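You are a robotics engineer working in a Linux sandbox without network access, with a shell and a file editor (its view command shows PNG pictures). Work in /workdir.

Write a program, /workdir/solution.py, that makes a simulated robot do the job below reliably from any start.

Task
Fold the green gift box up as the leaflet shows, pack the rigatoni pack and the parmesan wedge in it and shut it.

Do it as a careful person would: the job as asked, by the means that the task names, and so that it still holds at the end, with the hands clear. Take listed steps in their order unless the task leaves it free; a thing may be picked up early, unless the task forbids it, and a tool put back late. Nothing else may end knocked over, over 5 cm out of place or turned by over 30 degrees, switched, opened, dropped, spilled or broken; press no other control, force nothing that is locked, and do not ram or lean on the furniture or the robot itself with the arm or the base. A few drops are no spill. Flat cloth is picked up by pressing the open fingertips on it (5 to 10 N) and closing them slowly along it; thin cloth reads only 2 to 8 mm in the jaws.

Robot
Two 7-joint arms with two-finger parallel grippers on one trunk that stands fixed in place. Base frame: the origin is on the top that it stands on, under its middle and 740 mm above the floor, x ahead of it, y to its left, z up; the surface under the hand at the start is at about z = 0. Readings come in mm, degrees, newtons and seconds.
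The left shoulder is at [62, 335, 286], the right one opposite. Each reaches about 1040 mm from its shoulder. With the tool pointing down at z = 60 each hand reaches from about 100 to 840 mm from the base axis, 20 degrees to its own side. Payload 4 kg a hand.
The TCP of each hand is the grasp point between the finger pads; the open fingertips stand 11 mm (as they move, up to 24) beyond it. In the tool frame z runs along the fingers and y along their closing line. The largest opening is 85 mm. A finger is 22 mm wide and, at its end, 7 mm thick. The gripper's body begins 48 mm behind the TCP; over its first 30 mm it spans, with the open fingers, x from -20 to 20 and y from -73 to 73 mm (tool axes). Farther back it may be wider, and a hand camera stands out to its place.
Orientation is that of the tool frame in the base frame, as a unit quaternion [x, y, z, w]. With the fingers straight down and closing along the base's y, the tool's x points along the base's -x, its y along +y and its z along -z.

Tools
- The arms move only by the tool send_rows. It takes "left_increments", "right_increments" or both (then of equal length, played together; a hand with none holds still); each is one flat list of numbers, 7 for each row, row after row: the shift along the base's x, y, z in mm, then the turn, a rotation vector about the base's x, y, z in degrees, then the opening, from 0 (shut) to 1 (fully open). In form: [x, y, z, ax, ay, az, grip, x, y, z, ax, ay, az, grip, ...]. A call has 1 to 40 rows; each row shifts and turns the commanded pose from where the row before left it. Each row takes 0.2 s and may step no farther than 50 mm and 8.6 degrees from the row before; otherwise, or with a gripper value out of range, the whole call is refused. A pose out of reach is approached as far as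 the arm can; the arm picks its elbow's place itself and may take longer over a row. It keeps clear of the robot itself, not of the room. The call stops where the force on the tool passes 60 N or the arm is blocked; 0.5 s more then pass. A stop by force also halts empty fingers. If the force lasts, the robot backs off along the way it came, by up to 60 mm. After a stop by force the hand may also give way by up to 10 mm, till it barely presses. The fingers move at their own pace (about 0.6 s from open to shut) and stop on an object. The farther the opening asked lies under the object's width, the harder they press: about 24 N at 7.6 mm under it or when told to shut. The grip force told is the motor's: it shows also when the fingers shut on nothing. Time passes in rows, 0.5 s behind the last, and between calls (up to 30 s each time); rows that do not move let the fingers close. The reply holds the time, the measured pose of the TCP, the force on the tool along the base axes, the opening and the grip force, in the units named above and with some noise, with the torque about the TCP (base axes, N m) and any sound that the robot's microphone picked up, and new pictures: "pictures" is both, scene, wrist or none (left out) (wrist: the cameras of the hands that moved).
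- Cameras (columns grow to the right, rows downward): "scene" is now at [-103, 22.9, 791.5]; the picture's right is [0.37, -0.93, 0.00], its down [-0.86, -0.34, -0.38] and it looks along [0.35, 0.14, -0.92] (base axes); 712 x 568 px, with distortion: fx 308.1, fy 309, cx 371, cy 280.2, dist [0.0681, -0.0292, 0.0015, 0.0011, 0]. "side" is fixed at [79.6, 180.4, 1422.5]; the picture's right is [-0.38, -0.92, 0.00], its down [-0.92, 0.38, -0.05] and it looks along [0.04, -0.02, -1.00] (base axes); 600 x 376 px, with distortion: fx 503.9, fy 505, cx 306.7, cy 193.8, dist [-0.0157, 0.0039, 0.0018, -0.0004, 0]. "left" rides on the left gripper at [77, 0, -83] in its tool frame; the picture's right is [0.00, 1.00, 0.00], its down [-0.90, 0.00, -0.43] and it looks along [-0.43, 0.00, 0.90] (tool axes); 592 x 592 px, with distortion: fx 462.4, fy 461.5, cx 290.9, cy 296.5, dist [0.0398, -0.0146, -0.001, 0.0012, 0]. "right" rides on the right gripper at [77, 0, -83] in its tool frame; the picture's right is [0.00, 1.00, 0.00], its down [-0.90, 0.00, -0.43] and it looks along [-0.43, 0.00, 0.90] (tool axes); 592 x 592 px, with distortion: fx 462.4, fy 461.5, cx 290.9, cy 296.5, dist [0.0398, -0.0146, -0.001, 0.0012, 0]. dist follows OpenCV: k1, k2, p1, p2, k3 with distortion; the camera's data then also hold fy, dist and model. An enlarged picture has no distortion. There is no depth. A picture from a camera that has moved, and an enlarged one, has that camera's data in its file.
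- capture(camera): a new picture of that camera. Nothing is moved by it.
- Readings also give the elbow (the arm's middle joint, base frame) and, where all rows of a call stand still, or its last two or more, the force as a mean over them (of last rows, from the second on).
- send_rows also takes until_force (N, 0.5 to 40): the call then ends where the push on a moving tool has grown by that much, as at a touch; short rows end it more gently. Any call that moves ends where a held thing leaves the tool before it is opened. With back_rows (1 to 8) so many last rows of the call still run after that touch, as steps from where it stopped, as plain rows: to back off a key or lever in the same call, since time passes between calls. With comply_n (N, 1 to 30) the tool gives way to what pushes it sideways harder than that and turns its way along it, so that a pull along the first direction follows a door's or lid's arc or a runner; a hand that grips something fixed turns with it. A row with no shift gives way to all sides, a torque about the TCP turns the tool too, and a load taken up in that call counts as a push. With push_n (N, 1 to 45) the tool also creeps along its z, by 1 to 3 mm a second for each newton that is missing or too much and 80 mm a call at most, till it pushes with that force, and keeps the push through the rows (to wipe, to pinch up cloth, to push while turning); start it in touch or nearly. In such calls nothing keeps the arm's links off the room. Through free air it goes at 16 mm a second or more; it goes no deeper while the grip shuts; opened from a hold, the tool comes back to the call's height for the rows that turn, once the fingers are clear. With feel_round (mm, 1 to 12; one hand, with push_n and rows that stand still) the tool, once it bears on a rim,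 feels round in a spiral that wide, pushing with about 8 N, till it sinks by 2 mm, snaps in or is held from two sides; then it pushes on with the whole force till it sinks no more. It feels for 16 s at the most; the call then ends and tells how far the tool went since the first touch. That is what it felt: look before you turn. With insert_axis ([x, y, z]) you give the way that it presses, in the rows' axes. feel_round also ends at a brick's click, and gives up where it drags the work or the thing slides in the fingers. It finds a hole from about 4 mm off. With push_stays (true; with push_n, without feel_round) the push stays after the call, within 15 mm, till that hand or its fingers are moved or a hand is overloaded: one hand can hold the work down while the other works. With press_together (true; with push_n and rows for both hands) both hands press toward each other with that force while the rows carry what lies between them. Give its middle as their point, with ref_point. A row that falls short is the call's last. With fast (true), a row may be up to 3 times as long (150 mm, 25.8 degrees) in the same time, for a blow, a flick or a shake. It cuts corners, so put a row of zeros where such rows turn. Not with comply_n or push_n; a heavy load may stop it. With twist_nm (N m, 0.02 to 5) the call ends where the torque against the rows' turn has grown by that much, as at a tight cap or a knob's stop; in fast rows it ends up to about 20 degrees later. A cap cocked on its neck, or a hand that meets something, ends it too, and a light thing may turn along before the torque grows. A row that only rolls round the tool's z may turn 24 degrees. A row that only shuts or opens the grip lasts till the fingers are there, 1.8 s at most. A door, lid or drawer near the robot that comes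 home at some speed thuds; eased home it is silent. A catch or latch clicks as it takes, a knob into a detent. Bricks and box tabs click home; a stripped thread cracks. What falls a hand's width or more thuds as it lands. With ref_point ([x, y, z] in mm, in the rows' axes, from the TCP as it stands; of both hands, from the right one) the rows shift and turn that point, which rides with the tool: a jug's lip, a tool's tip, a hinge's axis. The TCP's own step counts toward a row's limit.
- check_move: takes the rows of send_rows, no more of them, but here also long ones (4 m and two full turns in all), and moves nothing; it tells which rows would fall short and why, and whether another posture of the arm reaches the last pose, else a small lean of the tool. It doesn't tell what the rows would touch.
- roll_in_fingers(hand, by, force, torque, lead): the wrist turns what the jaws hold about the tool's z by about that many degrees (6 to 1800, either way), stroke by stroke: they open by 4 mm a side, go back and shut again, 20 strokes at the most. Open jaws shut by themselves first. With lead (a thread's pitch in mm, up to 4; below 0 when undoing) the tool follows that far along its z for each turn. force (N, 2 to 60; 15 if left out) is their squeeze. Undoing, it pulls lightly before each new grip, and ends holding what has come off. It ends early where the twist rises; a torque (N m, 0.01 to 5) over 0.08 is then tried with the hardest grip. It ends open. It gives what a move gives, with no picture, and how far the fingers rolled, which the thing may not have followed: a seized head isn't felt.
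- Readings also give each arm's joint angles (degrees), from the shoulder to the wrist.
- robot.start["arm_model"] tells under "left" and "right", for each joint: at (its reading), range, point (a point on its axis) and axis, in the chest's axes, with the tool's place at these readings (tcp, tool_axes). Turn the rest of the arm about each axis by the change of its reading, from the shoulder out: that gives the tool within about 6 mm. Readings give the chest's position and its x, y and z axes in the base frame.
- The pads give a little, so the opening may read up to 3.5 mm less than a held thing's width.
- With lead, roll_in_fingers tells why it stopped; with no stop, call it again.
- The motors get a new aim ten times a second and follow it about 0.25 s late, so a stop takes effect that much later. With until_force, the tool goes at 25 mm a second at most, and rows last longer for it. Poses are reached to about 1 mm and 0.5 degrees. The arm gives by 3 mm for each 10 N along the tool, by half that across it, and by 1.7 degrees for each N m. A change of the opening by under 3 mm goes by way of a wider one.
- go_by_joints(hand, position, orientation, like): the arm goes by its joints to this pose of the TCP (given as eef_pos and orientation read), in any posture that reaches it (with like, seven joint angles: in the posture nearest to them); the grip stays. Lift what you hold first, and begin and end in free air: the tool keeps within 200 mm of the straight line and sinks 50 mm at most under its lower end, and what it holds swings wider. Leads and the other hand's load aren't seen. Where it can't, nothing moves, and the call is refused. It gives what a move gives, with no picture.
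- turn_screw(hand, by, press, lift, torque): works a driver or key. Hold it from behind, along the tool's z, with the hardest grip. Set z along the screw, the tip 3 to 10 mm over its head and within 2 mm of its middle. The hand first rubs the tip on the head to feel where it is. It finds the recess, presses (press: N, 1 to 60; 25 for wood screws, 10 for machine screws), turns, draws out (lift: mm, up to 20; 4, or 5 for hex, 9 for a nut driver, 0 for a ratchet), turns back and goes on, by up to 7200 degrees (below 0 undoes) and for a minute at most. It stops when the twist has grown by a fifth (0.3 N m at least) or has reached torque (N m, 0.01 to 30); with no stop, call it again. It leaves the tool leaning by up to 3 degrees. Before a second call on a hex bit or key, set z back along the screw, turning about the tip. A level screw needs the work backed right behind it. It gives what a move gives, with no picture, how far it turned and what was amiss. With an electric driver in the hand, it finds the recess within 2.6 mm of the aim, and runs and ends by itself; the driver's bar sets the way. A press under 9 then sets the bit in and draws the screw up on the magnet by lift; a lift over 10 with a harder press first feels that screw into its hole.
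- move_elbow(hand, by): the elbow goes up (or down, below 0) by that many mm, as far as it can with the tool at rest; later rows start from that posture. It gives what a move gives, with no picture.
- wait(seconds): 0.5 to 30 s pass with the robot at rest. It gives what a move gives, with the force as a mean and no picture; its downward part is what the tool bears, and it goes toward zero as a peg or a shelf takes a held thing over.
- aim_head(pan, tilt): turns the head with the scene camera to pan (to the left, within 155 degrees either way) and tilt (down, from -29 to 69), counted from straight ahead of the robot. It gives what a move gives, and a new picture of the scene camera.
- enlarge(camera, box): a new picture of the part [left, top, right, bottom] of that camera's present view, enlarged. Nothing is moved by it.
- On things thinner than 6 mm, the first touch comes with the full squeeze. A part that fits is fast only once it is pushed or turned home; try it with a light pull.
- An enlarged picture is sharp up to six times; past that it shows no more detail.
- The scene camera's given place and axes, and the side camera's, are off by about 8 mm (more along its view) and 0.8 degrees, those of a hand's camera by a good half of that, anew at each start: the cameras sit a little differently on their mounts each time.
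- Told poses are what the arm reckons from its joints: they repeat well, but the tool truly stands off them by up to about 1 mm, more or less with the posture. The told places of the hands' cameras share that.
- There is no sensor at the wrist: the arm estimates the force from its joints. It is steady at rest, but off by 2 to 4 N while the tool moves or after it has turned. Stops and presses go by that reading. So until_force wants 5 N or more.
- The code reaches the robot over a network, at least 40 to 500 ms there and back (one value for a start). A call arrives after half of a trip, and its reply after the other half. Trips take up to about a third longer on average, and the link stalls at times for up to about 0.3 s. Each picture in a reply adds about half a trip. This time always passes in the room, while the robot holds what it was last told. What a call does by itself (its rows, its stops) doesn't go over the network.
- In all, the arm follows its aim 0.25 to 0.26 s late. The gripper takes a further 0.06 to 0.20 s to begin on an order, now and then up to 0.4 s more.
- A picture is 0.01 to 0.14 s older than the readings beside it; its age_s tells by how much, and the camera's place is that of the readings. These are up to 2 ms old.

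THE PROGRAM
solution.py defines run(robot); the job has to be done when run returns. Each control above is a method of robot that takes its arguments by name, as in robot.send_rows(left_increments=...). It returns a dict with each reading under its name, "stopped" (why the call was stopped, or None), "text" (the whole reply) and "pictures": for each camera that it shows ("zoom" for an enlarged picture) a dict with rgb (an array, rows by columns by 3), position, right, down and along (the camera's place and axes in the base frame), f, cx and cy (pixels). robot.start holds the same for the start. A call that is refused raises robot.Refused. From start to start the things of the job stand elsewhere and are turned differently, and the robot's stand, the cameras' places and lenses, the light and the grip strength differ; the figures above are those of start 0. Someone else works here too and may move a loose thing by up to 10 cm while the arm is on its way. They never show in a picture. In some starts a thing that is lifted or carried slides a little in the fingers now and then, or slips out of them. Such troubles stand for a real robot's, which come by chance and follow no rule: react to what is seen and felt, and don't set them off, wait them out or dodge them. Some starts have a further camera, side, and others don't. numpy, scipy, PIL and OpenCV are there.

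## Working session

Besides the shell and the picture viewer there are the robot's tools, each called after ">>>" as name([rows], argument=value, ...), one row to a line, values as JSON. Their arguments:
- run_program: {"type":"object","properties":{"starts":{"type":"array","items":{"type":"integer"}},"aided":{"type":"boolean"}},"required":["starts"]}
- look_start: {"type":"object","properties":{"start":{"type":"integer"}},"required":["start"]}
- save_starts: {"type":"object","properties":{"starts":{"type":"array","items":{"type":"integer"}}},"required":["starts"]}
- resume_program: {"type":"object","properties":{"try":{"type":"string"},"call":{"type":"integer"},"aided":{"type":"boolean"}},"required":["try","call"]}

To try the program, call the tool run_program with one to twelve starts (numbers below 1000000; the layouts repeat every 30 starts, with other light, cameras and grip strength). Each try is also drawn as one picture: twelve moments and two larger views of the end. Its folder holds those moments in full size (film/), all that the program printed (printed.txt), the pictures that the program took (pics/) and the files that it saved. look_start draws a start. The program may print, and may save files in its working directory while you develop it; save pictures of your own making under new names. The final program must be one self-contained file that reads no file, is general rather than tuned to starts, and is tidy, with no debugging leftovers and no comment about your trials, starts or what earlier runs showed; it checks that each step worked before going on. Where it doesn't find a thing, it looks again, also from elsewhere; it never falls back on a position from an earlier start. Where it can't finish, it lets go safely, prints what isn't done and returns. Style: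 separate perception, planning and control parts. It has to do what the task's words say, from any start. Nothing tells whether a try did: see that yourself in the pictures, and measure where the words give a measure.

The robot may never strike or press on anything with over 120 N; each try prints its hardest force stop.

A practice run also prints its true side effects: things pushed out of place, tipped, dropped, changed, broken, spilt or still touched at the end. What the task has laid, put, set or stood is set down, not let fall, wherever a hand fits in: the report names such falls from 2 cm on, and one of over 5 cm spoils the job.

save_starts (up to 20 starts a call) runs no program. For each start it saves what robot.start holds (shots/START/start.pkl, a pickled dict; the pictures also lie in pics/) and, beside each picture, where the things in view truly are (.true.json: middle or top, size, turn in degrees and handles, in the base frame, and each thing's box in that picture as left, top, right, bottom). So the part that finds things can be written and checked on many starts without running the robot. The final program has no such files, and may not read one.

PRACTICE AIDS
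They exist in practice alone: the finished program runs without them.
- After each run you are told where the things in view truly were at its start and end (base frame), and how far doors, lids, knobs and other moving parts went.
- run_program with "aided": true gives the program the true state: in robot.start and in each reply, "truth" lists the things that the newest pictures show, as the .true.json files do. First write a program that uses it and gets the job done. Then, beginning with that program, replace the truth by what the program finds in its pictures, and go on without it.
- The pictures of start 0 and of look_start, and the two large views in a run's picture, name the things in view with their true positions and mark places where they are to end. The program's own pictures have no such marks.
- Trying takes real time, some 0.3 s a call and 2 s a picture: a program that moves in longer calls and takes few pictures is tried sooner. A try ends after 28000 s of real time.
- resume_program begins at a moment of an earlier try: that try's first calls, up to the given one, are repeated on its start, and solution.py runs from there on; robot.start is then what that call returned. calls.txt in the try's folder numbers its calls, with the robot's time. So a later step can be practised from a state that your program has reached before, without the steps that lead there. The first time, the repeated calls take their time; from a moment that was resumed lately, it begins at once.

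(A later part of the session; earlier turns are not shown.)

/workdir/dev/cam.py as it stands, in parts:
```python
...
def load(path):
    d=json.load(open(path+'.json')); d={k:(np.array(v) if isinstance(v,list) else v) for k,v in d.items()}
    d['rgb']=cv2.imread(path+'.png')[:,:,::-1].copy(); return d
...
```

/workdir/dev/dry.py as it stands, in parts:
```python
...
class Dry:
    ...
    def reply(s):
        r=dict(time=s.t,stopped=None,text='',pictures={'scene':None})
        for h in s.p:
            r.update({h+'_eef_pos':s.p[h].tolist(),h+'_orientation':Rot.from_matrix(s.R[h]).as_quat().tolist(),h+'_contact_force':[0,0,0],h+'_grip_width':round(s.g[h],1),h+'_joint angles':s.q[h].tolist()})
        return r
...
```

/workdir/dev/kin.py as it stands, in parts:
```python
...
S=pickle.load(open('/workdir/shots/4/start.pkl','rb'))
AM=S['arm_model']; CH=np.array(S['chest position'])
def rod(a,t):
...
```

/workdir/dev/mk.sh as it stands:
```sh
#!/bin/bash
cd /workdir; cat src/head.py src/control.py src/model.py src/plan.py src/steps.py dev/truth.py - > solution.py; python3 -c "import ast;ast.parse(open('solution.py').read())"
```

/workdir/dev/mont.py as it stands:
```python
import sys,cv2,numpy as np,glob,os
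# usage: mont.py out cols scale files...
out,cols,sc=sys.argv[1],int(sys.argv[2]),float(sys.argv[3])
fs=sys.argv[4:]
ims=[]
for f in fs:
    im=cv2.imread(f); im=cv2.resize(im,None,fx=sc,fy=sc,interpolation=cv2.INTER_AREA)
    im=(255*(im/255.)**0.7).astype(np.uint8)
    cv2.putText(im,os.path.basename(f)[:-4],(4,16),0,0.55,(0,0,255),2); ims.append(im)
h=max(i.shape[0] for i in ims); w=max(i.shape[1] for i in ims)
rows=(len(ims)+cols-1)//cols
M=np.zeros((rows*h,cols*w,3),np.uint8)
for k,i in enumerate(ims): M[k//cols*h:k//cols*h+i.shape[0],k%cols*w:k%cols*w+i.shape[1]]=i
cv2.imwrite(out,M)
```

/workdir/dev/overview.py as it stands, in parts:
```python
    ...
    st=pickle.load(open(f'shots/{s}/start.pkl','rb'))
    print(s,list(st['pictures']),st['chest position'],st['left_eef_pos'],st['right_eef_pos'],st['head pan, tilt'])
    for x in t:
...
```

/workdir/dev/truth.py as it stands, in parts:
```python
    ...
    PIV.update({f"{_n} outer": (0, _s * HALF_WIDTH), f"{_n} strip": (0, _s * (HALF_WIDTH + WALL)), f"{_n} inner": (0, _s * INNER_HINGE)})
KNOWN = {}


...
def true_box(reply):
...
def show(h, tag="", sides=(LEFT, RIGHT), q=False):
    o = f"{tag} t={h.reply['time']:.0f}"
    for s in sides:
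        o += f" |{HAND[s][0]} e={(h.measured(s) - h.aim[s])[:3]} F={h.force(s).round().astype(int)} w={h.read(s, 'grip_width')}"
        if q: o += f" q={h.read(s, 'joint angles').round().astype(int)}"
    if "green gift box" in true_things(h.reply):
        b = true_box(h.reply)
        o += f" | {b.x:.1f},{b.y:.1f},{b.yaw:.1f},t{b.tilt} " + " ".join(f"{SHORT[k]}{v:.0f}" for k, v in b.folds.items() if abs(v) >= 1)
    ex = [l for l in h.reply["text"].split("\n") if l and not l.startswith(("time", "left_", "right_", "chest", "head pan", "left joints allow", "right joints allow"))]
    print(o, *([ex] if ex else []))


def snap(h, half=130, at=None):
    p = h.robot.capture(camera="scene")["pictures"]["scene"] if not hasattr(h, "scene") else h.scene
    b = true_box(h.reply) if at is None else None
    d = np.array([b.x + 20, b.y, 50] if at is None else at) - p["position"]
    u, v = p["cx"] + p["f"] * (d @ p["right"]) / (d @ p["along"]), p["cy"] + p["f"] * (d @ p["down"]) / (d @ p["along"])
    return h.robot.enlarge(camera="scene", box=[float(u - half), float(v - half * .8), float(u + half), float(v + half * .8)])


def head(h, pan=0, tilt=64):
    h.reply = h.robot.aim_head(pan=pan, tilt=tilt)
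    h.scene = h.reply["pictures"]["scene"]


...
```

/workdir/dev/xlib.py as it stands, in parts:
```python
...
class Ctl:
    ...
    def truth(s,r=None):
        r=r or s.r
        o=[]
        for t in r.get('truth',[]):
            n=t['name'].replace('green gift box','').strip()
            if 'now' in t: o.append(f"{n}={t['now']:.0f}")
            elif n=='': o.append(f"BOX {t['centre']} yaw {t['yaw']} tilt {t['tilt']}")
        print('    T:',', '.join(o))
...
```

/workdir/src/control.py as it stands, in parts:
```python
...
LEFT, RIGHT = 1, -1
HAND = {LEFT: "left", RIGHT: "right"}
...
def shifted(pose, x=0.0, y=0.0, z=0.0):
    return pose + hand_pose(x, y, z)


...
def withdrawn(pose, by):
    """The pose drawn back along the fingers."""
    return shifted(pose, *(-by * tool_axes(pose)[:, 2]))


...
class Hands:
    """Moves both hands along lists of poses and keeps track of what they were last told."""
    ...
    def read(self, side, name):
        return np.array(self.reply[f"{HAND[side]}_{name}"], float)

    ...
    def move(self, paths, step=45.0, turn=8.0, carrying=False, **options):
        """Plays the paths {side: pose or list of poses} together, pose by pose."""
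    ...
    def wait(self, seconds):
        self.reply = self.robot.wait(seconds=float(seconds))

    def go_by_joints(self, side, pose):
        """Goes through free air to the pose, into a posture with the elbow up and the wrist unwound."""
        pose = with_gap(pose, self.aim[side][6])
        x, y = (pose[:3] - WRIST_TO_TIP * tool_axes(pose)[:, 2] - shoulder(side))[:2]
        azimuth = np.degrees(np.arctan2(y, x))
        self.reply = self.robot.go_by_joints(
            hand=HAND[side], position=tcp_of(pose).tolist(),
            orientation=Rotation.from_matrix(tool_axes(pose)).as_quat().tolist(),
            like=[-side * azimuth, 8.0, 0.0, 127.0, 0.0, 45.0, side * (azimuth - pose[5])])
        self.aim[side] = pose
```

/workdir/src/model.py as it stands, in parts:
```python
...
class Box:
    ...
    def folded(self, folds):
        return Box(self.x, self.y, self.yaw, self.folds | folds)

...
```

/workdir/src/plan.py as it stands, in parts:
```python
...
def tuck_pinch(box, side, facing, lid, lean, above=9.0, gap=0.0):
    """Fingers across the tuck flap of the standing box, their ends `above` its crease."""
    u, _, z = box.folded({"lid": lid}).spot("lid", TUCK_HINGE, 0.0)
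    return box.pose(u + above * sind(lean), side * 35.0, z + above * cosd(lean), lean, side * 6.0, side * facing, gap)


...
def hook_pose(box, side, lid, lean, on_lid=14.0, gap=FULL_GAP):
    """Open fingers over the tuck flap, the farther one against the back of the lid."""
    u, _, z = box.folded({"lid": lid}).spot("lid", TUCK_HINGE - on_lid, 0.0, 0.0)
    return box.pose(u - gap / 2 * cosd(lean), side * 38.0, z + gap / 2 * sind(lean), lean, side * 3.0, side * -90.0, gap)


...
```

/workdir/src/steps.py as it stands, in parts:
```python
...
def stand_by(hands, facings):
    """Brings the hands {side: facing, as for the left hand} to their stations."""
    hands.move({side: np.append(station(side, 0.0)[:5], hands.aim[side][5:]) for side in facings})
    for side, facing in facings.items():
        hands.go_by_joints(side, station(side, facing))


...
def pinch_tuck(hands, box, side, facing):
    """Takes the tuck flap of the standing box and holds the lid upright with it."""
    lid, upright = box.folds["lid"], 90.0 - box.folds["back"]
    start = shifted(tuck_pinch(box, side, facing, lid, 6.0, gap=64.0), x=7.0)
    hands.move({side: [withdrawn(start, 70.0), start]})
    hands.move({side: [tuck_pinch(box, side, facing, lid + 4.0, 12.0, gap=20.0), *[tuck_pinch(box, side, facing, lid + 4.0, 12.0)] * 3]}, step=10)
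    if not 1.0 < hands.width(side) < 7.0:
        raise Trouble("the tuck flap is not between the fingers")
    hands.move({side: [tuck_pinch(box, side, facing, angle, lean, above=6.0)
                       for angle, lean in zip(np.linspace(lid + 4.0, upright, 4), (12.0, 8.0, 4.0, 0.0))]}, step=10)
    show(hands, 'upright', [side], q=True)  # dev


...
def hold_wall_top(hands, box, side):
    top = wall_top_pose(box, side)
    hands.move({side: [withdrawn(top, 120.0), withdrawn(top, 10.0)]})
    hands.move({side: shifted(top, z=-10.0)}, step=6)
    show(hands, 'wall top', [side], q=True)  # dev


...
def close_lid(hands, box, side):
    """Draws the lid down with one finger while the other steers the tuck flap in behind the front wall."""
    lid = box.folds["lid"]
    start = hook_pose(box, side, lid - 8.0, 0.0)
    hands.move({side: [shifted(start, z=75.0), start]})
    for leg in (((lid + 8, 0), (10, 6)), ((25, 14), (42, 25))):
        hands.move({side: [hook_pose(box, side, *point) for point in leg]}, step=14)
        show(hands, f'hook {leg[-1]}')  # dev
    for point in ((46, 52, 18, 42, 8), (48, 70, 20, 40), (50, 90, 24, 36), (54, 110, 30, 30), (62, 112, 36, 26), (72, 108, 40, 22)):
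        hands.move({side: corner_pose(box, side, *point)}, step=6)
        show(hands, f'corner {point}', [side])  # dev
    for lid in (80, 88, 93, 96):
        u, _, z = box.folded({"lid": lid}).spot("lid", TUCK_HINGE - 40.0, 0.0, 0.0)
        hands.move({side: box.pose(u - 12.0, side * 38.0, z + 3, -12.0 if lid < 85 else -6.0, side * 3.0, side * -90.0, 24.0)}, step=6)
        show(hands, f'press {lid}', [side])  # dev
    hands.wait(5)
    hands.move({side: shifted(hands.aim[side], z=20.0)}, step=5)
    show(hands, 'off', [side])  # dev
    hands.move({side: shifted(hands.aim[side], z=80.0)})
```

```bash
cd /workdir; sed 's/lEf.*lEb[0-9]* //; s/lO.*rEb[0-9]* //; s/rO90.*rI[0-9]*//' runs/045_start4/printed.txt | head -26| cut -c1-210; ls runs/045_start4/pics | grep zoom.png; grep -n "" runs/045_start4/calls.txt | tail -110 | cut -d: -f2 | grep -n "aim_head\|wait\|enlarge" | tr '\n' ';'
```

```text
rigatoni pack t=557 |l e=[-0.6 -0.1  3.7] F=[-2 -2 -3] w=54.0 | 300.4,-0.8,-0.3,t0 F89 B87 L-22 T4 
in t=563 |l e=[-0.4  0.4  4. ] F=[-2 -2 -1] w=54.0 q=[ 44  37 -13 113  14  32  23] | 303.0,-1.0,-2.5,t0 F89 B87 L-22 T4 
open t=564 |l e=[-0.6 -0.2  0.1] F=[-2 -2 -1] w=60.8 | 304.1,-1.3,-2.1,t0 F89 B87 L-22 T4 
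parmesan wedge t=581 |r e=[ 0.6 -0.4  1.2] F=[-1  5 -6] w=31.2 | 304.2,-1.4,-1.8,t0 F89 B87 L-22 T4 
in t=586 |r e=[-0.2 -0.6  0.4] F=[ 0  3 -3] w=31.2 q=[ 39  38 -20 112  22  34  15] | 304.1,-1.4,-1.8,t0 F89 B87 L-22 T4 
open t=588 |r e=[-0.  -0.1  0.5] F=[ 0  4 -2] w=47.9 | 304.1,-1.4,-1.8,t0 F89 B87 L-22 T4 
packed t=595 | 304.2,-1.4,-1.8,t0 F89 B87 L-22 T4 
upright t=618 |l e=[1.5 0.2 2.9] F=[ 1 -1  5] w=2.7 q=[  37   20   -5  104   -3   52 -128] | 304.0,-1.0,-2.0,t0 F89 B90 L-3 T3 
80 t=623 |l e=[-0.2 -0.8  2.6] F=[ 1 -2  5] w=3.0 |r e=[-0.8 -0.7 -0.5] F=[ 2 -1  1] w=0.0 | 303.0,-1.1,-3.2,t0 F89 B91 L-4 T3 rW80 
162 t=625 |l e=[1.1 0.  2.8] F=[ 1 -1  6] w=2.7 |r e=[-1.2  0.4  0.1] F=[-2  1  0] w=0.0 | 303.0,-1.1,-2.0,t0 F89 B91 L-5 T4 rW159 
wing free t=638 |l e=[ 0.8 -0.5  2.8] F=[-1 -1  6] w=2.7 |r e=[-0.2  0.5  0.3] F=[ 1  1 -2] w=0.0 | 302.7,-2.1,-1.7,t0 F89 B91 L-5 T4 rW96 
upright t=680 |r e=[-0.2  0.3  0.3] F=[ 0  3 -3] w=2.7 q=[  36   18   -6  106   -3   51 -132] | 285.9,-2.4,-1.8,t0 F89 B91 L-10 T9 rW96 
80 t=684 |l e=[-0.3  0.5  0.1] F=[ 3  1 -2] w=0.0 |r e=[-0.1 -0.1  0.1] F=[-1  1 -3] w=3.0 | 283.0,-4.0,-1.0,t0 F89 B91 L-12 T10 lW76 rW96 
162 t=686 |l e=[-0.2 -0.3 -0.2] F=[-1  1 -2] w=0.0 |r e=[0.3 0.3 0.1] F=[ 2  1 -3] w=2.7 | 283.8,-2.8,-2.0,t0 F89 B91 L-12 T11 lW168 rW96 
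wing free t=700 |l e=[0.  0.7 0.8] F=[ 0 -2 -1] w=0.0 |r e=[ 0.3  0.3 -0.2] F=[ 0  2 -3] w=2.7 | 284.0,-2.0,-2.0,t0 F89 B91 L-12 T10 lW100 rW96 
wall top t=735 |l e=[0.8 0.4 7.3] F=[-4  0 16] w=71.1 q=[ 23  24 -12 137 -39  14 -84] | 284.0,-2.0,-2.0,t0 F89 B91 L-12 T11 lW100 rW96 
upright t=741 |r e=[ 1.4 -0.1  3.6] F=[2 2 6] w=2.7 q=[ 39  16  -4 108  -3  51  46] | 284.0,-2.0,-2.0,t0 F89 B91 L-2 T1 lW100 rW96 
crease (-22, -25) t=742 |l e=[0.9 0.3 7.3] F=[-4  0 17] w=71.1 |r e=[-0.1  0.4  0.7] F=[-2  3  0] w=3.0 | 283.9,-2.0,-2.1,t0 F89 B91 L-26 T50 lW100 rW96 
crease (-46, -55) t=745 |l e=[0.9 0.3 7.3] F=[-3  0 16] w=70.7 |r e=[1.3 0.5 2.2] F=[-2  1  3] w=3.4 | 283.9,-2.0,-2.1,t0 F89 B88 L-46 T103 lW100 rW96 
creased t=754 |r e=[ 0.1 -0.1 -0.2] F=[-1  4 -4] w=63.8 q=[102   5  24 129  52  46 -27] | 283.0,-2.5,-2.6,t0 F89 B88 L-18 T56 lW100 rW95 
hook (10, 6) t=758 |l e=[0.7 0.1 7.2] F=[-2  0 17] w=71.8 |r e=[0.3 0.6 0.8] F=[ 2  3 -3] w=85.1 | 283.0,-2.5,-2.6,t0 F89 B88 L10 T56 lW100 rW95 
hook (42, 25) t=759 |l e=[0.6 0.4 7. ] F=[-2  0 14] w=71.4 |r e=[0.5 0.7 0.1] F=[ 4  3 -3] w=85.1 | 282.3,-3.1,-3.1,t0 F89 B91 L36 T46 lW100 rW95 
corner (46, 52, 18, 42, 8) t=761 |r e=[0.6 0.5 0.9] F=[ 1  3 -1] w=59.7 | 282.3,-3.1,-3.1,t0 F89 B91 L40 T49 lW100 rW95 
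corner (48, 70, 20, 40) t=762 |r e=[-0.   0.2 -0.1] F=[-1  4 -2] w=50.9 | 282.0,-3.0,-3.0,t0 F89 B91 L44 T76 lW100 rW95 
corner (50, 90, 24, 36) t=763 |r e=[-0.5  0.2  0.8] F=[-2  2 -1] w=43.7 | 282.0,-3.0,-3.0,t0 F89 B91 L45 T95 lW100 rW95 
corner (54, 110, 30, 30) t=765 |r e=[-1.2  0.4  1.8] F=[-6  2  3] w=36.9 | 283.0,-3.0,-3.0,t0 F89 B91 L48 T113 lW100 rW95 
242_zoom.png
278_zoom.png
353_zoom.png
2:197 527.7 s aim_head;3:198 527.8 s enlarge;4:199 529.0 s aim_head;14:209 547.0 s aim_head;26:221 570.9 s aim_head;38:233 595.1 s aim_head;39:234 595.2 s enlarge;49:244 635.6 s wait;55:250 644.7 s aim_head;65:260 696.7 s wait;71:266 706.4 s aim_head;82:277 749.9 s wait;98:293 776.5 s wait;107:302 788.3 s aim_head;108:303 808.9 s wait;109:304 810.0 s aim_head;110:305 810.1 s enlarge;
```

```bash
cd /workdir; python3 dev/mont.py /tmp/m.png 2 0.8 runs/045_start4/pics/278_zoom.png runs/045_start4/pics/353_zoom.png
```

```text
(no output)
```

View /tmp/m.png

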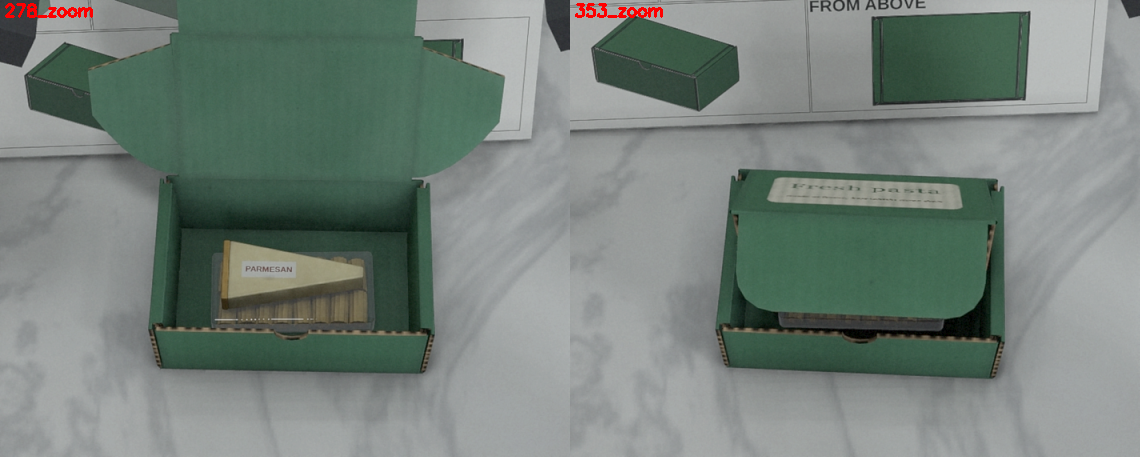

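```bash
cd /workdir; python3 - <<'E'
s=open('src/steps.py').read()
a=s.index("    for lid in (80, 88, 93, 96):"); 
s=s[:a]+'''    shut = 180.0 - box.folds["back"]
    for lid, lean, gap, z in ((72, 4, 44, 0), (72, 18, 40, 0), (shut - 8, 14, 30, 0), (shut - 2, 0, 26, 0), (shut, 0, 26, -3), (shut, 0, 26, -7)):
        hands.move({side: shifted(hook_pose(box, side, lid, lean, on_lid=40.0, gap=gap), z=z)}, step=6)
        show(hands, f'press {lid:.0f}', [side])  # dev
    hands.wait(5)
    hands.move({side: shifted(hands.aim[side], z=20.0)}, step=5)
    show(hands, 'off', [side])  # dev
    hands.move({side: shifted(hands.aim[side], z=80.0)})
'''
s=s.replace('''    hands.move({side: [tuck_pinch(box, side, facing, angle, lean, above=6.0)
                       for angle, lean in zip(np.linspace(lid + 4.0, upright, 4), (12.0, 8.0, 4.0, 0.0))]}, step=10)''','''    hands.move({side: [tuck_pinch(box, side, facing, angle, lean, above=4.0)
                       for angle, lean in zip(np.linspace(lid + 4.0, upright, 4), (12.0, 8.0, 4.0, 0.0))]}, step=6)''')
open('src/steps.py','w').write(s)
s=open('dev/truth.py').read()
s=s.replace('''for k, v in b.folds.items() if abs(v) >= 1)''','''for k, v in b.folds.items() if abs(v - SHOWN.get(k, 0)) >= 1.5)
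        SHOWN.update({k: v for k, v in b.folds.items() if abs(v - SHOWN.get(k, 0)) >= 1.5})''').replace("KNOWN = {}","KNOWN = {}\nSHOWN = {}")
open('dev/truth.py','w').write(s)
E
dev/mk.sh <<'E'
def run(robot):
    h = Hands(robot)
    KNOWN.update({'back': 88, 'lid': -18, 'tuck': 56, 'front': 89})
    head(h)
    box = true_box(h.reply)
    S = RIGHT
    close_lid(h, box, S); h.move({-S: withdrawn(h.aim[-S], 100)}); stand_by(h, {s: s * h.aim[s][5] for s in HAND}); head(h); show(h, 'end', []); h.wait(20); head(h); show(h, 'later', []); snap(h, 70)
E
```

```text
(no output)
```

>>> resume_program(try="045_start4", call=279, aided=true)

```text
start 4: the program ran to its end; ended at 817 s after 29 calls; force stops 0; side effects: none; picture: runs/046_start4/film.png
truly, at the start (base frame, mm): green gift box middle [136.0, -31.0, 2.0], turned -90.0 degrees; rigatoni pack middle [317.0, 268.0, 10.0], turned -164.0 degrees; green gift box inside top [140.0, -31.0, 3.0], turned -90.0 degrees; parmesan wedge middle [370.0, -218.0, 9.0], turned 100.0 degrees; leaflet middle [521.0, 35.0, 133.0], turned -88.0 degrees; green gift box left lid wing middle [306.0, 70.0, 2.0], turned to 0.0 degrees (shut 90.0, open 0.0); green gift box tuck flap middle [386.0, -30.0, 2.0], turned to -0.0 degrees (shut 90.0, open 0.0); green gift box left back ear middle [220.0, 78.0, 2.0], turned to 0.0 degrees (shut 90.0, open 0.0); green gift box right lid wing middle [306.0, -131.0, 2.0], turned to 0.0 degrees (shut 90.0, open 0.0); green gift box lid middle [306.0, -30.0, 2.0], turned to -0.0 degrees (shut 90.0, open 0.0); green gift box back wall middle [222.0, -31.0, 2.0], turned to -0.0 degrees (shut 90.0, open 0.0); green gift box left inner wall middle [136.0, 158.0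, 2.0], turned to 0.0 degrees (shut 90.0, open 0.0); green gift box left wall top middle [136.0, 124.0, 2.0], turned to 0.0 degrees (shut 90.0, open 0.0); green gift box right back ear middle [221.0, -139.0, 2.0], turned to 0.0 degrees (shut 90.0, open 0.0); green gift box left outer wall middle [136.0, 89.0, 2.0], turned to -0.0 degrees (shut 90.0, open 0.0)
truly, at the end (base frame, mm): green gift box middle [289.0, -5.0, 2.0], turned -92.0 degrees; rigatoni pack middle [291.0, -4.0, 13.0], turned 90.0 degrees; green gift box inside top [293.0, -5.0, 3.0], turned -92.0 degrees; parmesan wedge middle [294.0, -4.0, 31.0], turned -92.0 degrees; green gift box right lid wing middle [283.0, -79.0, 76.0], turned to 95.3 degrees (shut 90.0, open 0.0); green gift box left lid wing middle [287.0, 68.0, 76.0], turned to 100.1 degrees (shut 90.0, open 0.0); green gift box left wall top middle [291.0, 81.0, 65.0], turned to 81.4 degrees (shut 90.0, open 0.0); green gift box right wall top middle [286.0, -90.0, 65.0], turned to 86.7 degrees (shut 90.0, open 0.0); green gift box left outer wall middle [291.0, 84.0, 33.0], turned to 89.6 degrees (shut 90.0, open 0.0); green gift box right outer wall middle [286.0, -93.0, 33.0], turned to 89.6 degrees (shut 90.0, open 0.0); green gift box left inner wall middle [291.0, 77.0, 35.0], turned to 97.9 degrees (shut 90.0, open 0.0); green gift box left front ear middle [262.0, 81.0, 31.0], turned to 89.5 degrees (shut 90.0, open 0.0); green gift box right inner wall middle [286.0, -86.0, 34.0], turned to 92.6 degrees (shut 90.0, open 0.0); green gift box left back ear middle [321.0, 80.0, 31.0], turned to 89.5 degrees (shut 90.0, open 0.0); green gift box tuck flap middle [228.0, -3.0, 120.0], turned to 44.4 degrees (shut 90.0, open 0.0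); green gift box lid middle [299.0, -5.0, 95.0], turned to 53.7 degrees (shut 90.0, open 0.0)
truly, parts that move: green gift box left lid wing turns from 90 (shut) to 0 (open) degrees: 0 at the start, -0.1 to 168 on the way, 100.1 at the end; green gift box tuck flap turns from 90 (shut) to 0 (open) degrees: -0 at the start, -5.4 to 107.8 on the way, 44.4 at the end; green gift box left back ear turns from 90 (shut) to 0 (open) degrees: 0 at the start, 0 to 90 on the way, 89.5 at the end; green gift box right lid wing turns from 90 (shut) to 0 (open) degrees: 0 at the start, 0 to 160 on the way, 95.3 at the end; green gift box lid turns from 90 (shut) to 0 (open) degrees: -0 at the start, -45.9 to 87.4 on the way, 53.7 at the end; green gift box back wall turns from 90 (shut) to 0 (open) degrees: -0 at the start, -0 to 91.2 on the way, 91.2 at the end; green gift box left inner wall turns from 90 (shut) to 0 (open) degrees: 0 at the start, 0 to 97.9 on the way, 97.9 at the end; green gift box left wall top turns from 90 (shut) to 0 (open) degrees: 0 at the start, 0 to 81.7 on the way, 81.4 at the end
hook (10, 6) t=759 |l e=[-0.1 -0.   0. ] F=[-3  0 16] w=71.8 |r e=[0.3 1.  0.2] F=[ 2  2 -3] w=85.1 | 283.0,-2.5,-2.6,t0 F89 B88 L10 T56 lEf90 lEb90 lW100 lO90 lS82 lI98 rW95 rS87
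hook (42, 25) t=760 |l e=[-0.   0.4 -0.2] F=[-4  1 15] w=71.4 |r e=[0.5 1.2 0.5] F=[ 3  3 -1] w=85.1 | 282.7,-3.1,-2.9,t0 B91 L37 T46
corner (46, 52, 18, 42, 8) t=762 |r e=[0.2 0.7 1.1] F=[ 0  3 -1] w=59.7 | 282.7,-3.1,-2.9,t0 L41
corner (48, 70, 20, 40) t=763 |r e=[-0.2  0.4  0.7] F=[ 0  2 -3] w=53.2 | 283.0,-3.0,-3.0,t0 L43 T76 rI92
corner (50, 90, 24, 36) t=765 |r e=[-0.3  0.6  0.9] F=[-4  3  0] w=45.6 | 283.0,-3.0,-3.0,t0 L46 T94
corner (54, 110, 30, 30) t=768 |r e=[-1.2 -0.2  1.1] F=[-5  3  3] w=38.0 | 285.0,-4.0,-2.0,t0 L50 T107
corner (62, 112, 36, 26) t=769 |r e=[-0.2 -0.8  1.7] F=[-2  0  2] w=39.9 | 289.0,-4.0,-1.0,t0 L59 T100
corner (72, 108, 40, 22) t=771 |r e=[-0.  -0.2  2. ] F=[0 1 3] w=44.1 | 289.0,-4.0,-1.0,t0 F91 L68 T95
press 72 t=773 |r e=[-0.2 -0.2  0.8] F=[ 0  1 -2] w=44.5 | 288.0,-4.0,-2.0,t0 L69 T69
press 72 t=774 |r e=[-0.1  0.2  0.3] F=[-1  2 -2] w=39.5 | 290.0,-4.0,-1.0,t0 T60
press 84 t=776 |r e=[0.2 0.6 0.4] F=[ 2  3 -1] w=30.0 | 289.0,-5.0,-2.0,t0 L82
press 90 t=777 |r e=[-0.4  0.5  2.5] F=[0 2 3] w=25.8 | 289.0,-5.0,-2.0,t0 L86 T48
press 92 t=778 |r e=[-0.9  0.7  6.3] F=[-1  0 12] w=26.2 | 289.0,-5.0,-2.0,t0 T39
press 92 t=779 |r e=[-1.3  0.4  9.6] F=[-1 -2 20] w=27.4 | 289.0,-5.0,-2.0,t0 T33
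off t=787 |r e=[ 0.3 -0.4 -1.2] F=[-1  2 -3] w=25.8 | 289.0,-4.0,-2.0,t0 L82 T44
end t=795 | 288.6,-4.6,-1.6,t0 L54 rO90
later t=817 | 288.6,-4.6,-1.6,t0
```

```bash
cd /workdir; python3 - <<'E'
s=open('src/steps.py').read()
s=s.replace("((46, 52, 18, 42, 8), (48, 70, 20, 40), (50, 90, 24, 36), (54, 110, 30, 30), (62, 112, 36, 26), (72, 108, 40, 22))","((43, 52, 18, 42, 8), (45, 72, 22, 40), (48, 92, 30, 38), (52, 110, 40, 36), (60, 110, 42, 34), (69, 108, 44, 31))")
s=s.replace('''    lid = box.folds["lid"]
    start = hook_pose(box, side, lid - 8.0, 0.0)''','''    lid = box.folds["back"] + box.folds["lid"] - 90.0
    box = box.folded({"back": 90.0})
    start = hook_pose(box, side, lid - 8.0, 0.0)''')
s=s.replace("(((lid + 8, 0), (10, 6)), ((25, 14), (42, 25)))","(((lid + 8, 0), (10, 6)), ((25, 14),), ((40, 22),))")
s=s.replace('''    shut = 180.0 - box.folds["back"]
    for lid, lean, gap, z in ((72, 4, 44, 0), (72, 18, 40, 0), (shut - 8, 14, 30, 0), (shut - 2, 0, 26, 0), (shut, 0, 26, -3), (shut, 0, 26, -7)):
        hands.move({side: shifted(hook_pose(box, side, lid, lean, on_lid=40.0, gap=gap), z=z)}, step=6)''','''    for lid, lean, gap, z in ((70, 4, 50, 0), (70, 18, 44, 0), (82, 14, 30, 0), (88, 0, 26, 0), (90, 0, 26, -3), (90, 0, 26, -7)):
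        hands.move({side: shifted(hook_pose(box, side, lid, lean, on_lid=44.0, gap=gap), z=z)}, step=6)''')
s=s.replace("shifted(top, z=-10.0)","shifted(top, z=-16.0)")
open('src/steps.py','w').write(s)
E
dev/mk.sh <<'E'
def run(robot):
    h = Hands(robot)
    KNOWN.update({'back': 88, 'lid': -18, 'tuck': 56, 'front': 89})
    head(h)
    box = true_box(h.reply)
    S = RIGHT
    h.move({-S: shifted(h.aim[-S], z=-6)}, step=6)
    close_lid(h, box, S); h.move({-S: withdrawn(h.aim[-S], 100)}); stand_by(h, {s: s * h.aim[s][5] for s in HAND}); head(h); show(h, 'end', []); h.wait(20); head(h); show(h, 'later', []); snap(h, 70)
E
```

```text
(no output)
```

>>> resume_program(try="045_start4", call=279, aided=true)

```text
start 4: the program ran to its end; ended at 817 s after 30 calls; force stops 0; side effects: none; picture: runs/047_start4/film.png
truly, at the start (base frame, mm): green gift box middle [136.0, -31.0, 2.0], turned -90.0 degrees; rigatoni pack middle [317.0, 268.0, 10.0], turned -164.0 degrees; green gift box inside top [140.0, -31.0, 3.0], turned -90.0 degrees; parmesan wedge middle [370.0, -218.0, 9.0], turned 100.0 degrees; leaflet middle [521.0, 35.0, 133.0], turned -88.0 degrees; green gift box left lid wing middle [306.0, 70.0, 2.0], turned to 0.0 degrees (shut 90.0, open 0.0); green gift box tuck flap middle [386.0, -30.0, 2.0], turned to -0.0 degrees (shut 90.0, open 0.0); green gift box left back ear middle [220.0, 78.0, 2.0], turned to 0.0 degrees (shut 90.0, open 0.0); green gift box right lid wing middle [306.0, -131.0, 2.0], turned to 0.0 degrees (shut 90.0, open 0.0); green gift box lid middle [306.0, -30.0, 2.0], turned to -0.0 degrees (shut 90.0, open 0.0); green gift box back wall middle [222.0, -31.0, 2.0], turned to -0.0 degrees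 (shut 90.0, open 0.0); green gift box left inner wall middle [136.0, 158.0, 2.0], turned to 0.0 degrees (shut 90.0, open 0.0); green gift box left wall top middle [136.0, 124.0, 2.0], turned to 0.0 degrees (shut 90.0, open 0.0); green gift box right back ear middle [221.0, -139.0, 2.0], turned to 0.0 degrees (shut 90.0, open 0.0); green gift box left outer wall middle [136.0, 89.0, 2.0], turned to -0.0 degrees (shut 90.0, open 0.0)
truly, at the end (base frame, mm): green gift box middle [283.0, -4.0, 2.0], turned -93.0 degrees; rigatoni pack middle [286.0, -3.0, 13.0], turned 88.0 degrees; green gift box inside top [287.0, -4.0, 3.0], turned -93.0 degrees; parmesan wedge middle [289.0, -3.0, 31.0], turned -93.0 degrees; green gift box left wall top middle [288.0, 82.0, 65.0], turned to 81.6 degrees (shut 90.0, open 0.0); green gift box right wall top middle [279.0, -89.0, 65.0], turned to 86.9 degrees (shut 90.0, open 0.0); green gift box left outer wall middle [288.0, 85.0, 33.0], turned to 89.6 degrees (shut 90.0, open 0.0); green gift box left inner wall middle [287.0, 78.0, 35.0], turned to 97.7 degrees (shut 90.0, open 0.0); green gift box right outer wall middle [279.0, -92.0, 33.0], turned to 89.6 degrees (shut 90.0, open 0.0); green gift box left front ear middle [257.0, 83.0, 32.0], turned to 89.5 degrees (shut 90.0, open 0.0); green gift box left lid wing middle [288.0, 69.0, 39.0], turned to 100.2 degrees (shut 90.0, open 0.0); green gift box right lid wing middle [281.0, -78.0, 39.0], turned to 95.4 degrees (shut 90.0, open 0.0); green gift box right inner wall middle [279.0, -85.0, 34.0], turned to 92.5 degrees (shut 90.0, open 0.0); green gift box right back ear middle [309.0, -90.0, 31.0], turned to 89.5 degrees (shut 90.0, open 0.0); green gift box right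 front ear middle [249.0, -87.0, 32.0], turned to 89.5 degrees (shut 90.0, open 0.0); green gift box lid middle [284.0, -4.0, 62.0], turned to 91.3 degrees (shut 90.0, open 0.0)
truly, parts that move: green gift box left lid wing turns from 90 (shut) to 0 (open) degrees: 0 at the start, 0 to 100.4 on the way, 100.2 at the end; green gift box tuck flap turns from 90 (shut) to 0 (open) degrees: -0 at the start, -0 to 111.8 on the way, 88.3 at the end; green gift box left back ear turns from 90 (shut) to 0 (open) degrees: 0 at the start, 0 to 0 on the way, 0 at the end; green gift box right lid wing turns from 90 (shut) to 0 (open) degrees: 0 at the start, 0 to 95.4 on the way, 95.4 at the end; green gift box lid turns from 90 (shut) to 0 (open) degrees: -0 at the start, -21.4 to 91.3 on the way, 91.3 at the end; green gift box back wall turns from 90 (shut) to 0 (open) degrees: -0 at the start, -0 to 91.2 on the way, 91.2 at the end; green gift box left inner wall turns from 90 (shut) to 0 (open) degrees: 0 at the start, 0 to 97.7 on the way, 97.7 at the end; green gift box left wall top turns from 90 (shut) to 0 (open) degrees: 0 at the start, 0 to 81.6 on the way, 81.6 at the end
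hook (10, 6) t=760 |l e=[1.1 1.  5.5] F=[-3  4 28] w=74.5 |r e=[-0.   0.8  0.5] F=[ 1  3 -2] w=85.1 | 283.0,-2.8,-2.6,t0 F89 B88 L12 T58 lW100 lO90 lS82 lI98 rEf90 rW95 rO90 rS87 rI92
hook (25, 14) t=761 |l e=[1.1 0.9 5.4] F=[-2  3 28] w=74.5 |r e=[ 0.1  0.5 -0. ] F=[ 2  3 -3] w=85.1 | 282.8,-3.0,-2.9,t0 L26 T51
hook (40, 22) t=762 |l e=[1.1 0.9 5.5] F=[-2  4 28] w=74.5 |r e=[0.7 0.5 0.1] F=[ 3  2 -1] w=85.1 | 282.8,-3.0,-2.9,t0 B90 L39
corner (43, 52, 18, 42, 8) t=764 |r e=[1.2 0.7 0.3] F=[ 1  3 -2] w=58.9 | 282.9,-3.0,-2.9,t0 
corner (45, 72, 22, 40) t=766 |r e=[0.  0.4 0.5] F=[ 0  3 -2] w=53.2 | 282.9,-3.0,-2.9,t0 L43 T74
corner (48, 92, 30, 38) t=767 |r e=[-0.3  0.6  0.2] F=[-2  3  0] w=47.9 | 283.0,-3.1,-2.6,t0 L46 T93
corner (52, 110, 40, 36) t=768 |r e=[-0.7  0.7  1.1] F=[-4  2  0] w=45.6 | 283.2,-3.1,-2.7,t0 L50 T110
corner (60, 110, 42, 34) t=769 |r e=[0.3 0.6 1.7] F=[-3  0  4] w=46.0 | 283.4,-3.1,-2.9,t0 L56 T112
corner (69, 108, 44, 31) t=771 |r e=[-0.2  0.8  1.2] F=[-4  2  2] w=47.9 | 283.4,-3.3,-2.9,t0 L66 T109
press 70 t=773 |r e=[ 0.8 -0.1  1.5] F=[ 2  2 -3] w=61.2 | 283.4,-3.3,-2.9,t0 T105
press 70 t=775 |r e=[0.4 0.4 0.6] F=[-1  2 -3] w=44.8 | 283.4,-3.5,-2.9,t0 L69
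press 82 t=776 |r e=[0.  1.1 0. ] F=[0 3 0] w=30.8 | 283.4,-3.5,-2.9,t0 L81 T98
press 88 t=777 |r e=[0.7 0.9 0.4] F=[ 1  2 -2] w=26.2 | 283.4,-3.5,-2.9,t0 L88 T92
press 90 t=778 |r e=[0.5 0.9 1. ] F=[-1  1  2] w=26.2 | 283.4,-3.5,-2.9,t0 L91 T88
press 90 t=779 |r e=[2.  1.  4.2] F=[ 1 -1  8] w=27.4 | 283.4,-3.5,-2.9,t0 
off t=786 |r e=[ 0.3  0.3 -0.2] F=[-1  3 -5] w=26.2 | 283.4,-3.6,-2.9,t0 
end t=795 | 283.4,-3.6,-2.9,t0 rEb90
later t=817 | 283.4,-3.6,-2.9,t0
```

```bash
cd /workdir; f=$(ls runs/047_start4/pics/*zoom.png | tail -1); cp $f /tmp/m.png; ls -la --time-style=full-iso runs/04[4-7]_start4/printed.txt runs/04[4-7]_start4/solution.py | cut -c30-; cp -r src /workdir/dev/src_bak_047
```

```text
5 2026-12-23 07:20:04.208414046 +0000 runs/044_start4/printed.txt
0 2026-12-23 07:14:12.573634995 +0000 runs/044_start4/solution.py
6 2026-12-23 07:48:31.500414046 +0000 runs/045_start4/printed.txt
1 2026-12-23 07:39:30.067798389 +0000 runs/045_start4/solution.py
6 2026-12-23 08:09:37.272414046 +0000 runs/046_start4/printed.txt
8 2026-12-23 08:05:24.544970906 +0000 runs/046_start4/solution.py
9 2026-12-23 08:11:38.924414046 +0000 runs/047_start4/printed.txt
4 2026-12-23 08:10:43.163642402 +0000 runs/047_start4/solution.py
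```

View /tmp/m.png

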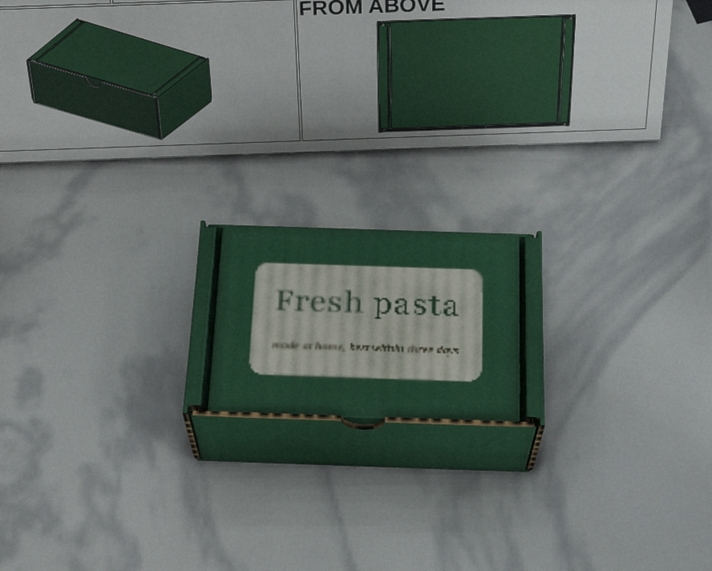

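```bash
cd /workdir; python3 - <<'E'
import cv2,numpy as np
ims=[]
for n in range(30):
    im=cv2.imread(f'shots/{n}/pics/000_scene.png')[100:440,170:590]
    im=cv2.resize(im,None,fx=.72,fy=.72,interpolation=cv2.INTER_AREA); cv2.putText(im,str(n),(4,16),0,0.55,(0,0,255),2); ims.append(im)
h=max(i.shape[0] for i in ims); w=max(i.shape[1] for i in ims)
ims=[cv2.copyMakeBorder(i,0,h-i.shape[0],0,w-i.shape[1],0) for i in ims]
cv2.imwrite('/tmp/m.png',np.vstack([np.hstack(ims[r*6:r*6+6]) for r in range(5)]))
import pickle
for n in range(0,30,3):
    s=pickle.load(open(f'shots/{n}/start.pkl','rb')); p=s['pictures']['scene']; print(n,p['rgb'].shape,round(p['f']),np.round(p['position']),s['head pan, tilt'],s['pictures']['left']['rgb'].shape,round(s['pictures']['left']['f']),np.round(s['left_eef_pos']),np.round(s['right_eef_pos']),np.round(s['chest position']))
E
```

```text
0 (568, 712, 3) 308 [-103.   23.  792.] [21.9, 67.6] (592, 592, 3) 462 [444. 493. 295.] [371.  64. 312.] [  0.   0. 286.]
3 (568, 712, 3) 337 [-99.   9. 791.] [8.8, 67.6] (592, 592, 3) 462 [386. 563. 342.] [370.  69. 234.] [ -0.  -0. 286.]
6 (568, 712, 3) 312 [-104.   22.  790.] [21.5, 68.8] (592, 592, 3) 462 [406. 453. 302.] [377.   0. 266.] [ -0.  -0. 286.]
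9 (568, 712, 3) 327 [-100.   -0.  791.] [-0.3, 68.2] (592, 592, 3) 462 [539. -68. 308.] [ 487. -574.  258.] [ -0.  -0. 286.]
12 (568, 712, 3) 316 [-107.   27.  790.] [26.5, 68.8] (592, 592, 3) 462 [438. 613. 278.] [374.  40. 288.] [ -0.   0. 286.]
15 (568, 712, 3) 294 [-104.   30.  782.] [28.4, 68.8] (592, 592, 3) 462 [393. 450. 332.] [376.  16. 273.] [ -0.   0. 286.]
18 (568, 712, 3) 336 [-104.  -21.  790.] [-20.9, 68.8] (592, 592, 3) 462 [452. -85. 304.] [ 420. -465.  274.] [ -0.  -0. 286.]
21 (568, 712, 3) 358 [-99.  30. 797.] [26.3, 62.6] (592, 592, 3) 462 [453. 601. 301.] [376.  13. 249.] [  0.   0. 286.]
24 (568, 712, 3) 318 [-105.   26.  791.] [25.5, 67.7] (592, 592, 3) 462 [395. 486. 313.] [370.  70. 211.] [  0.  -0. 286.]
27 (568, 712, 3) 295 [-98.  -5. 792.] [-4.3, 66.9] (592, 592, 3) 462 [376.   1. 276.] [ 416. -596.  286.] [ -0.  -0. 286.]
```

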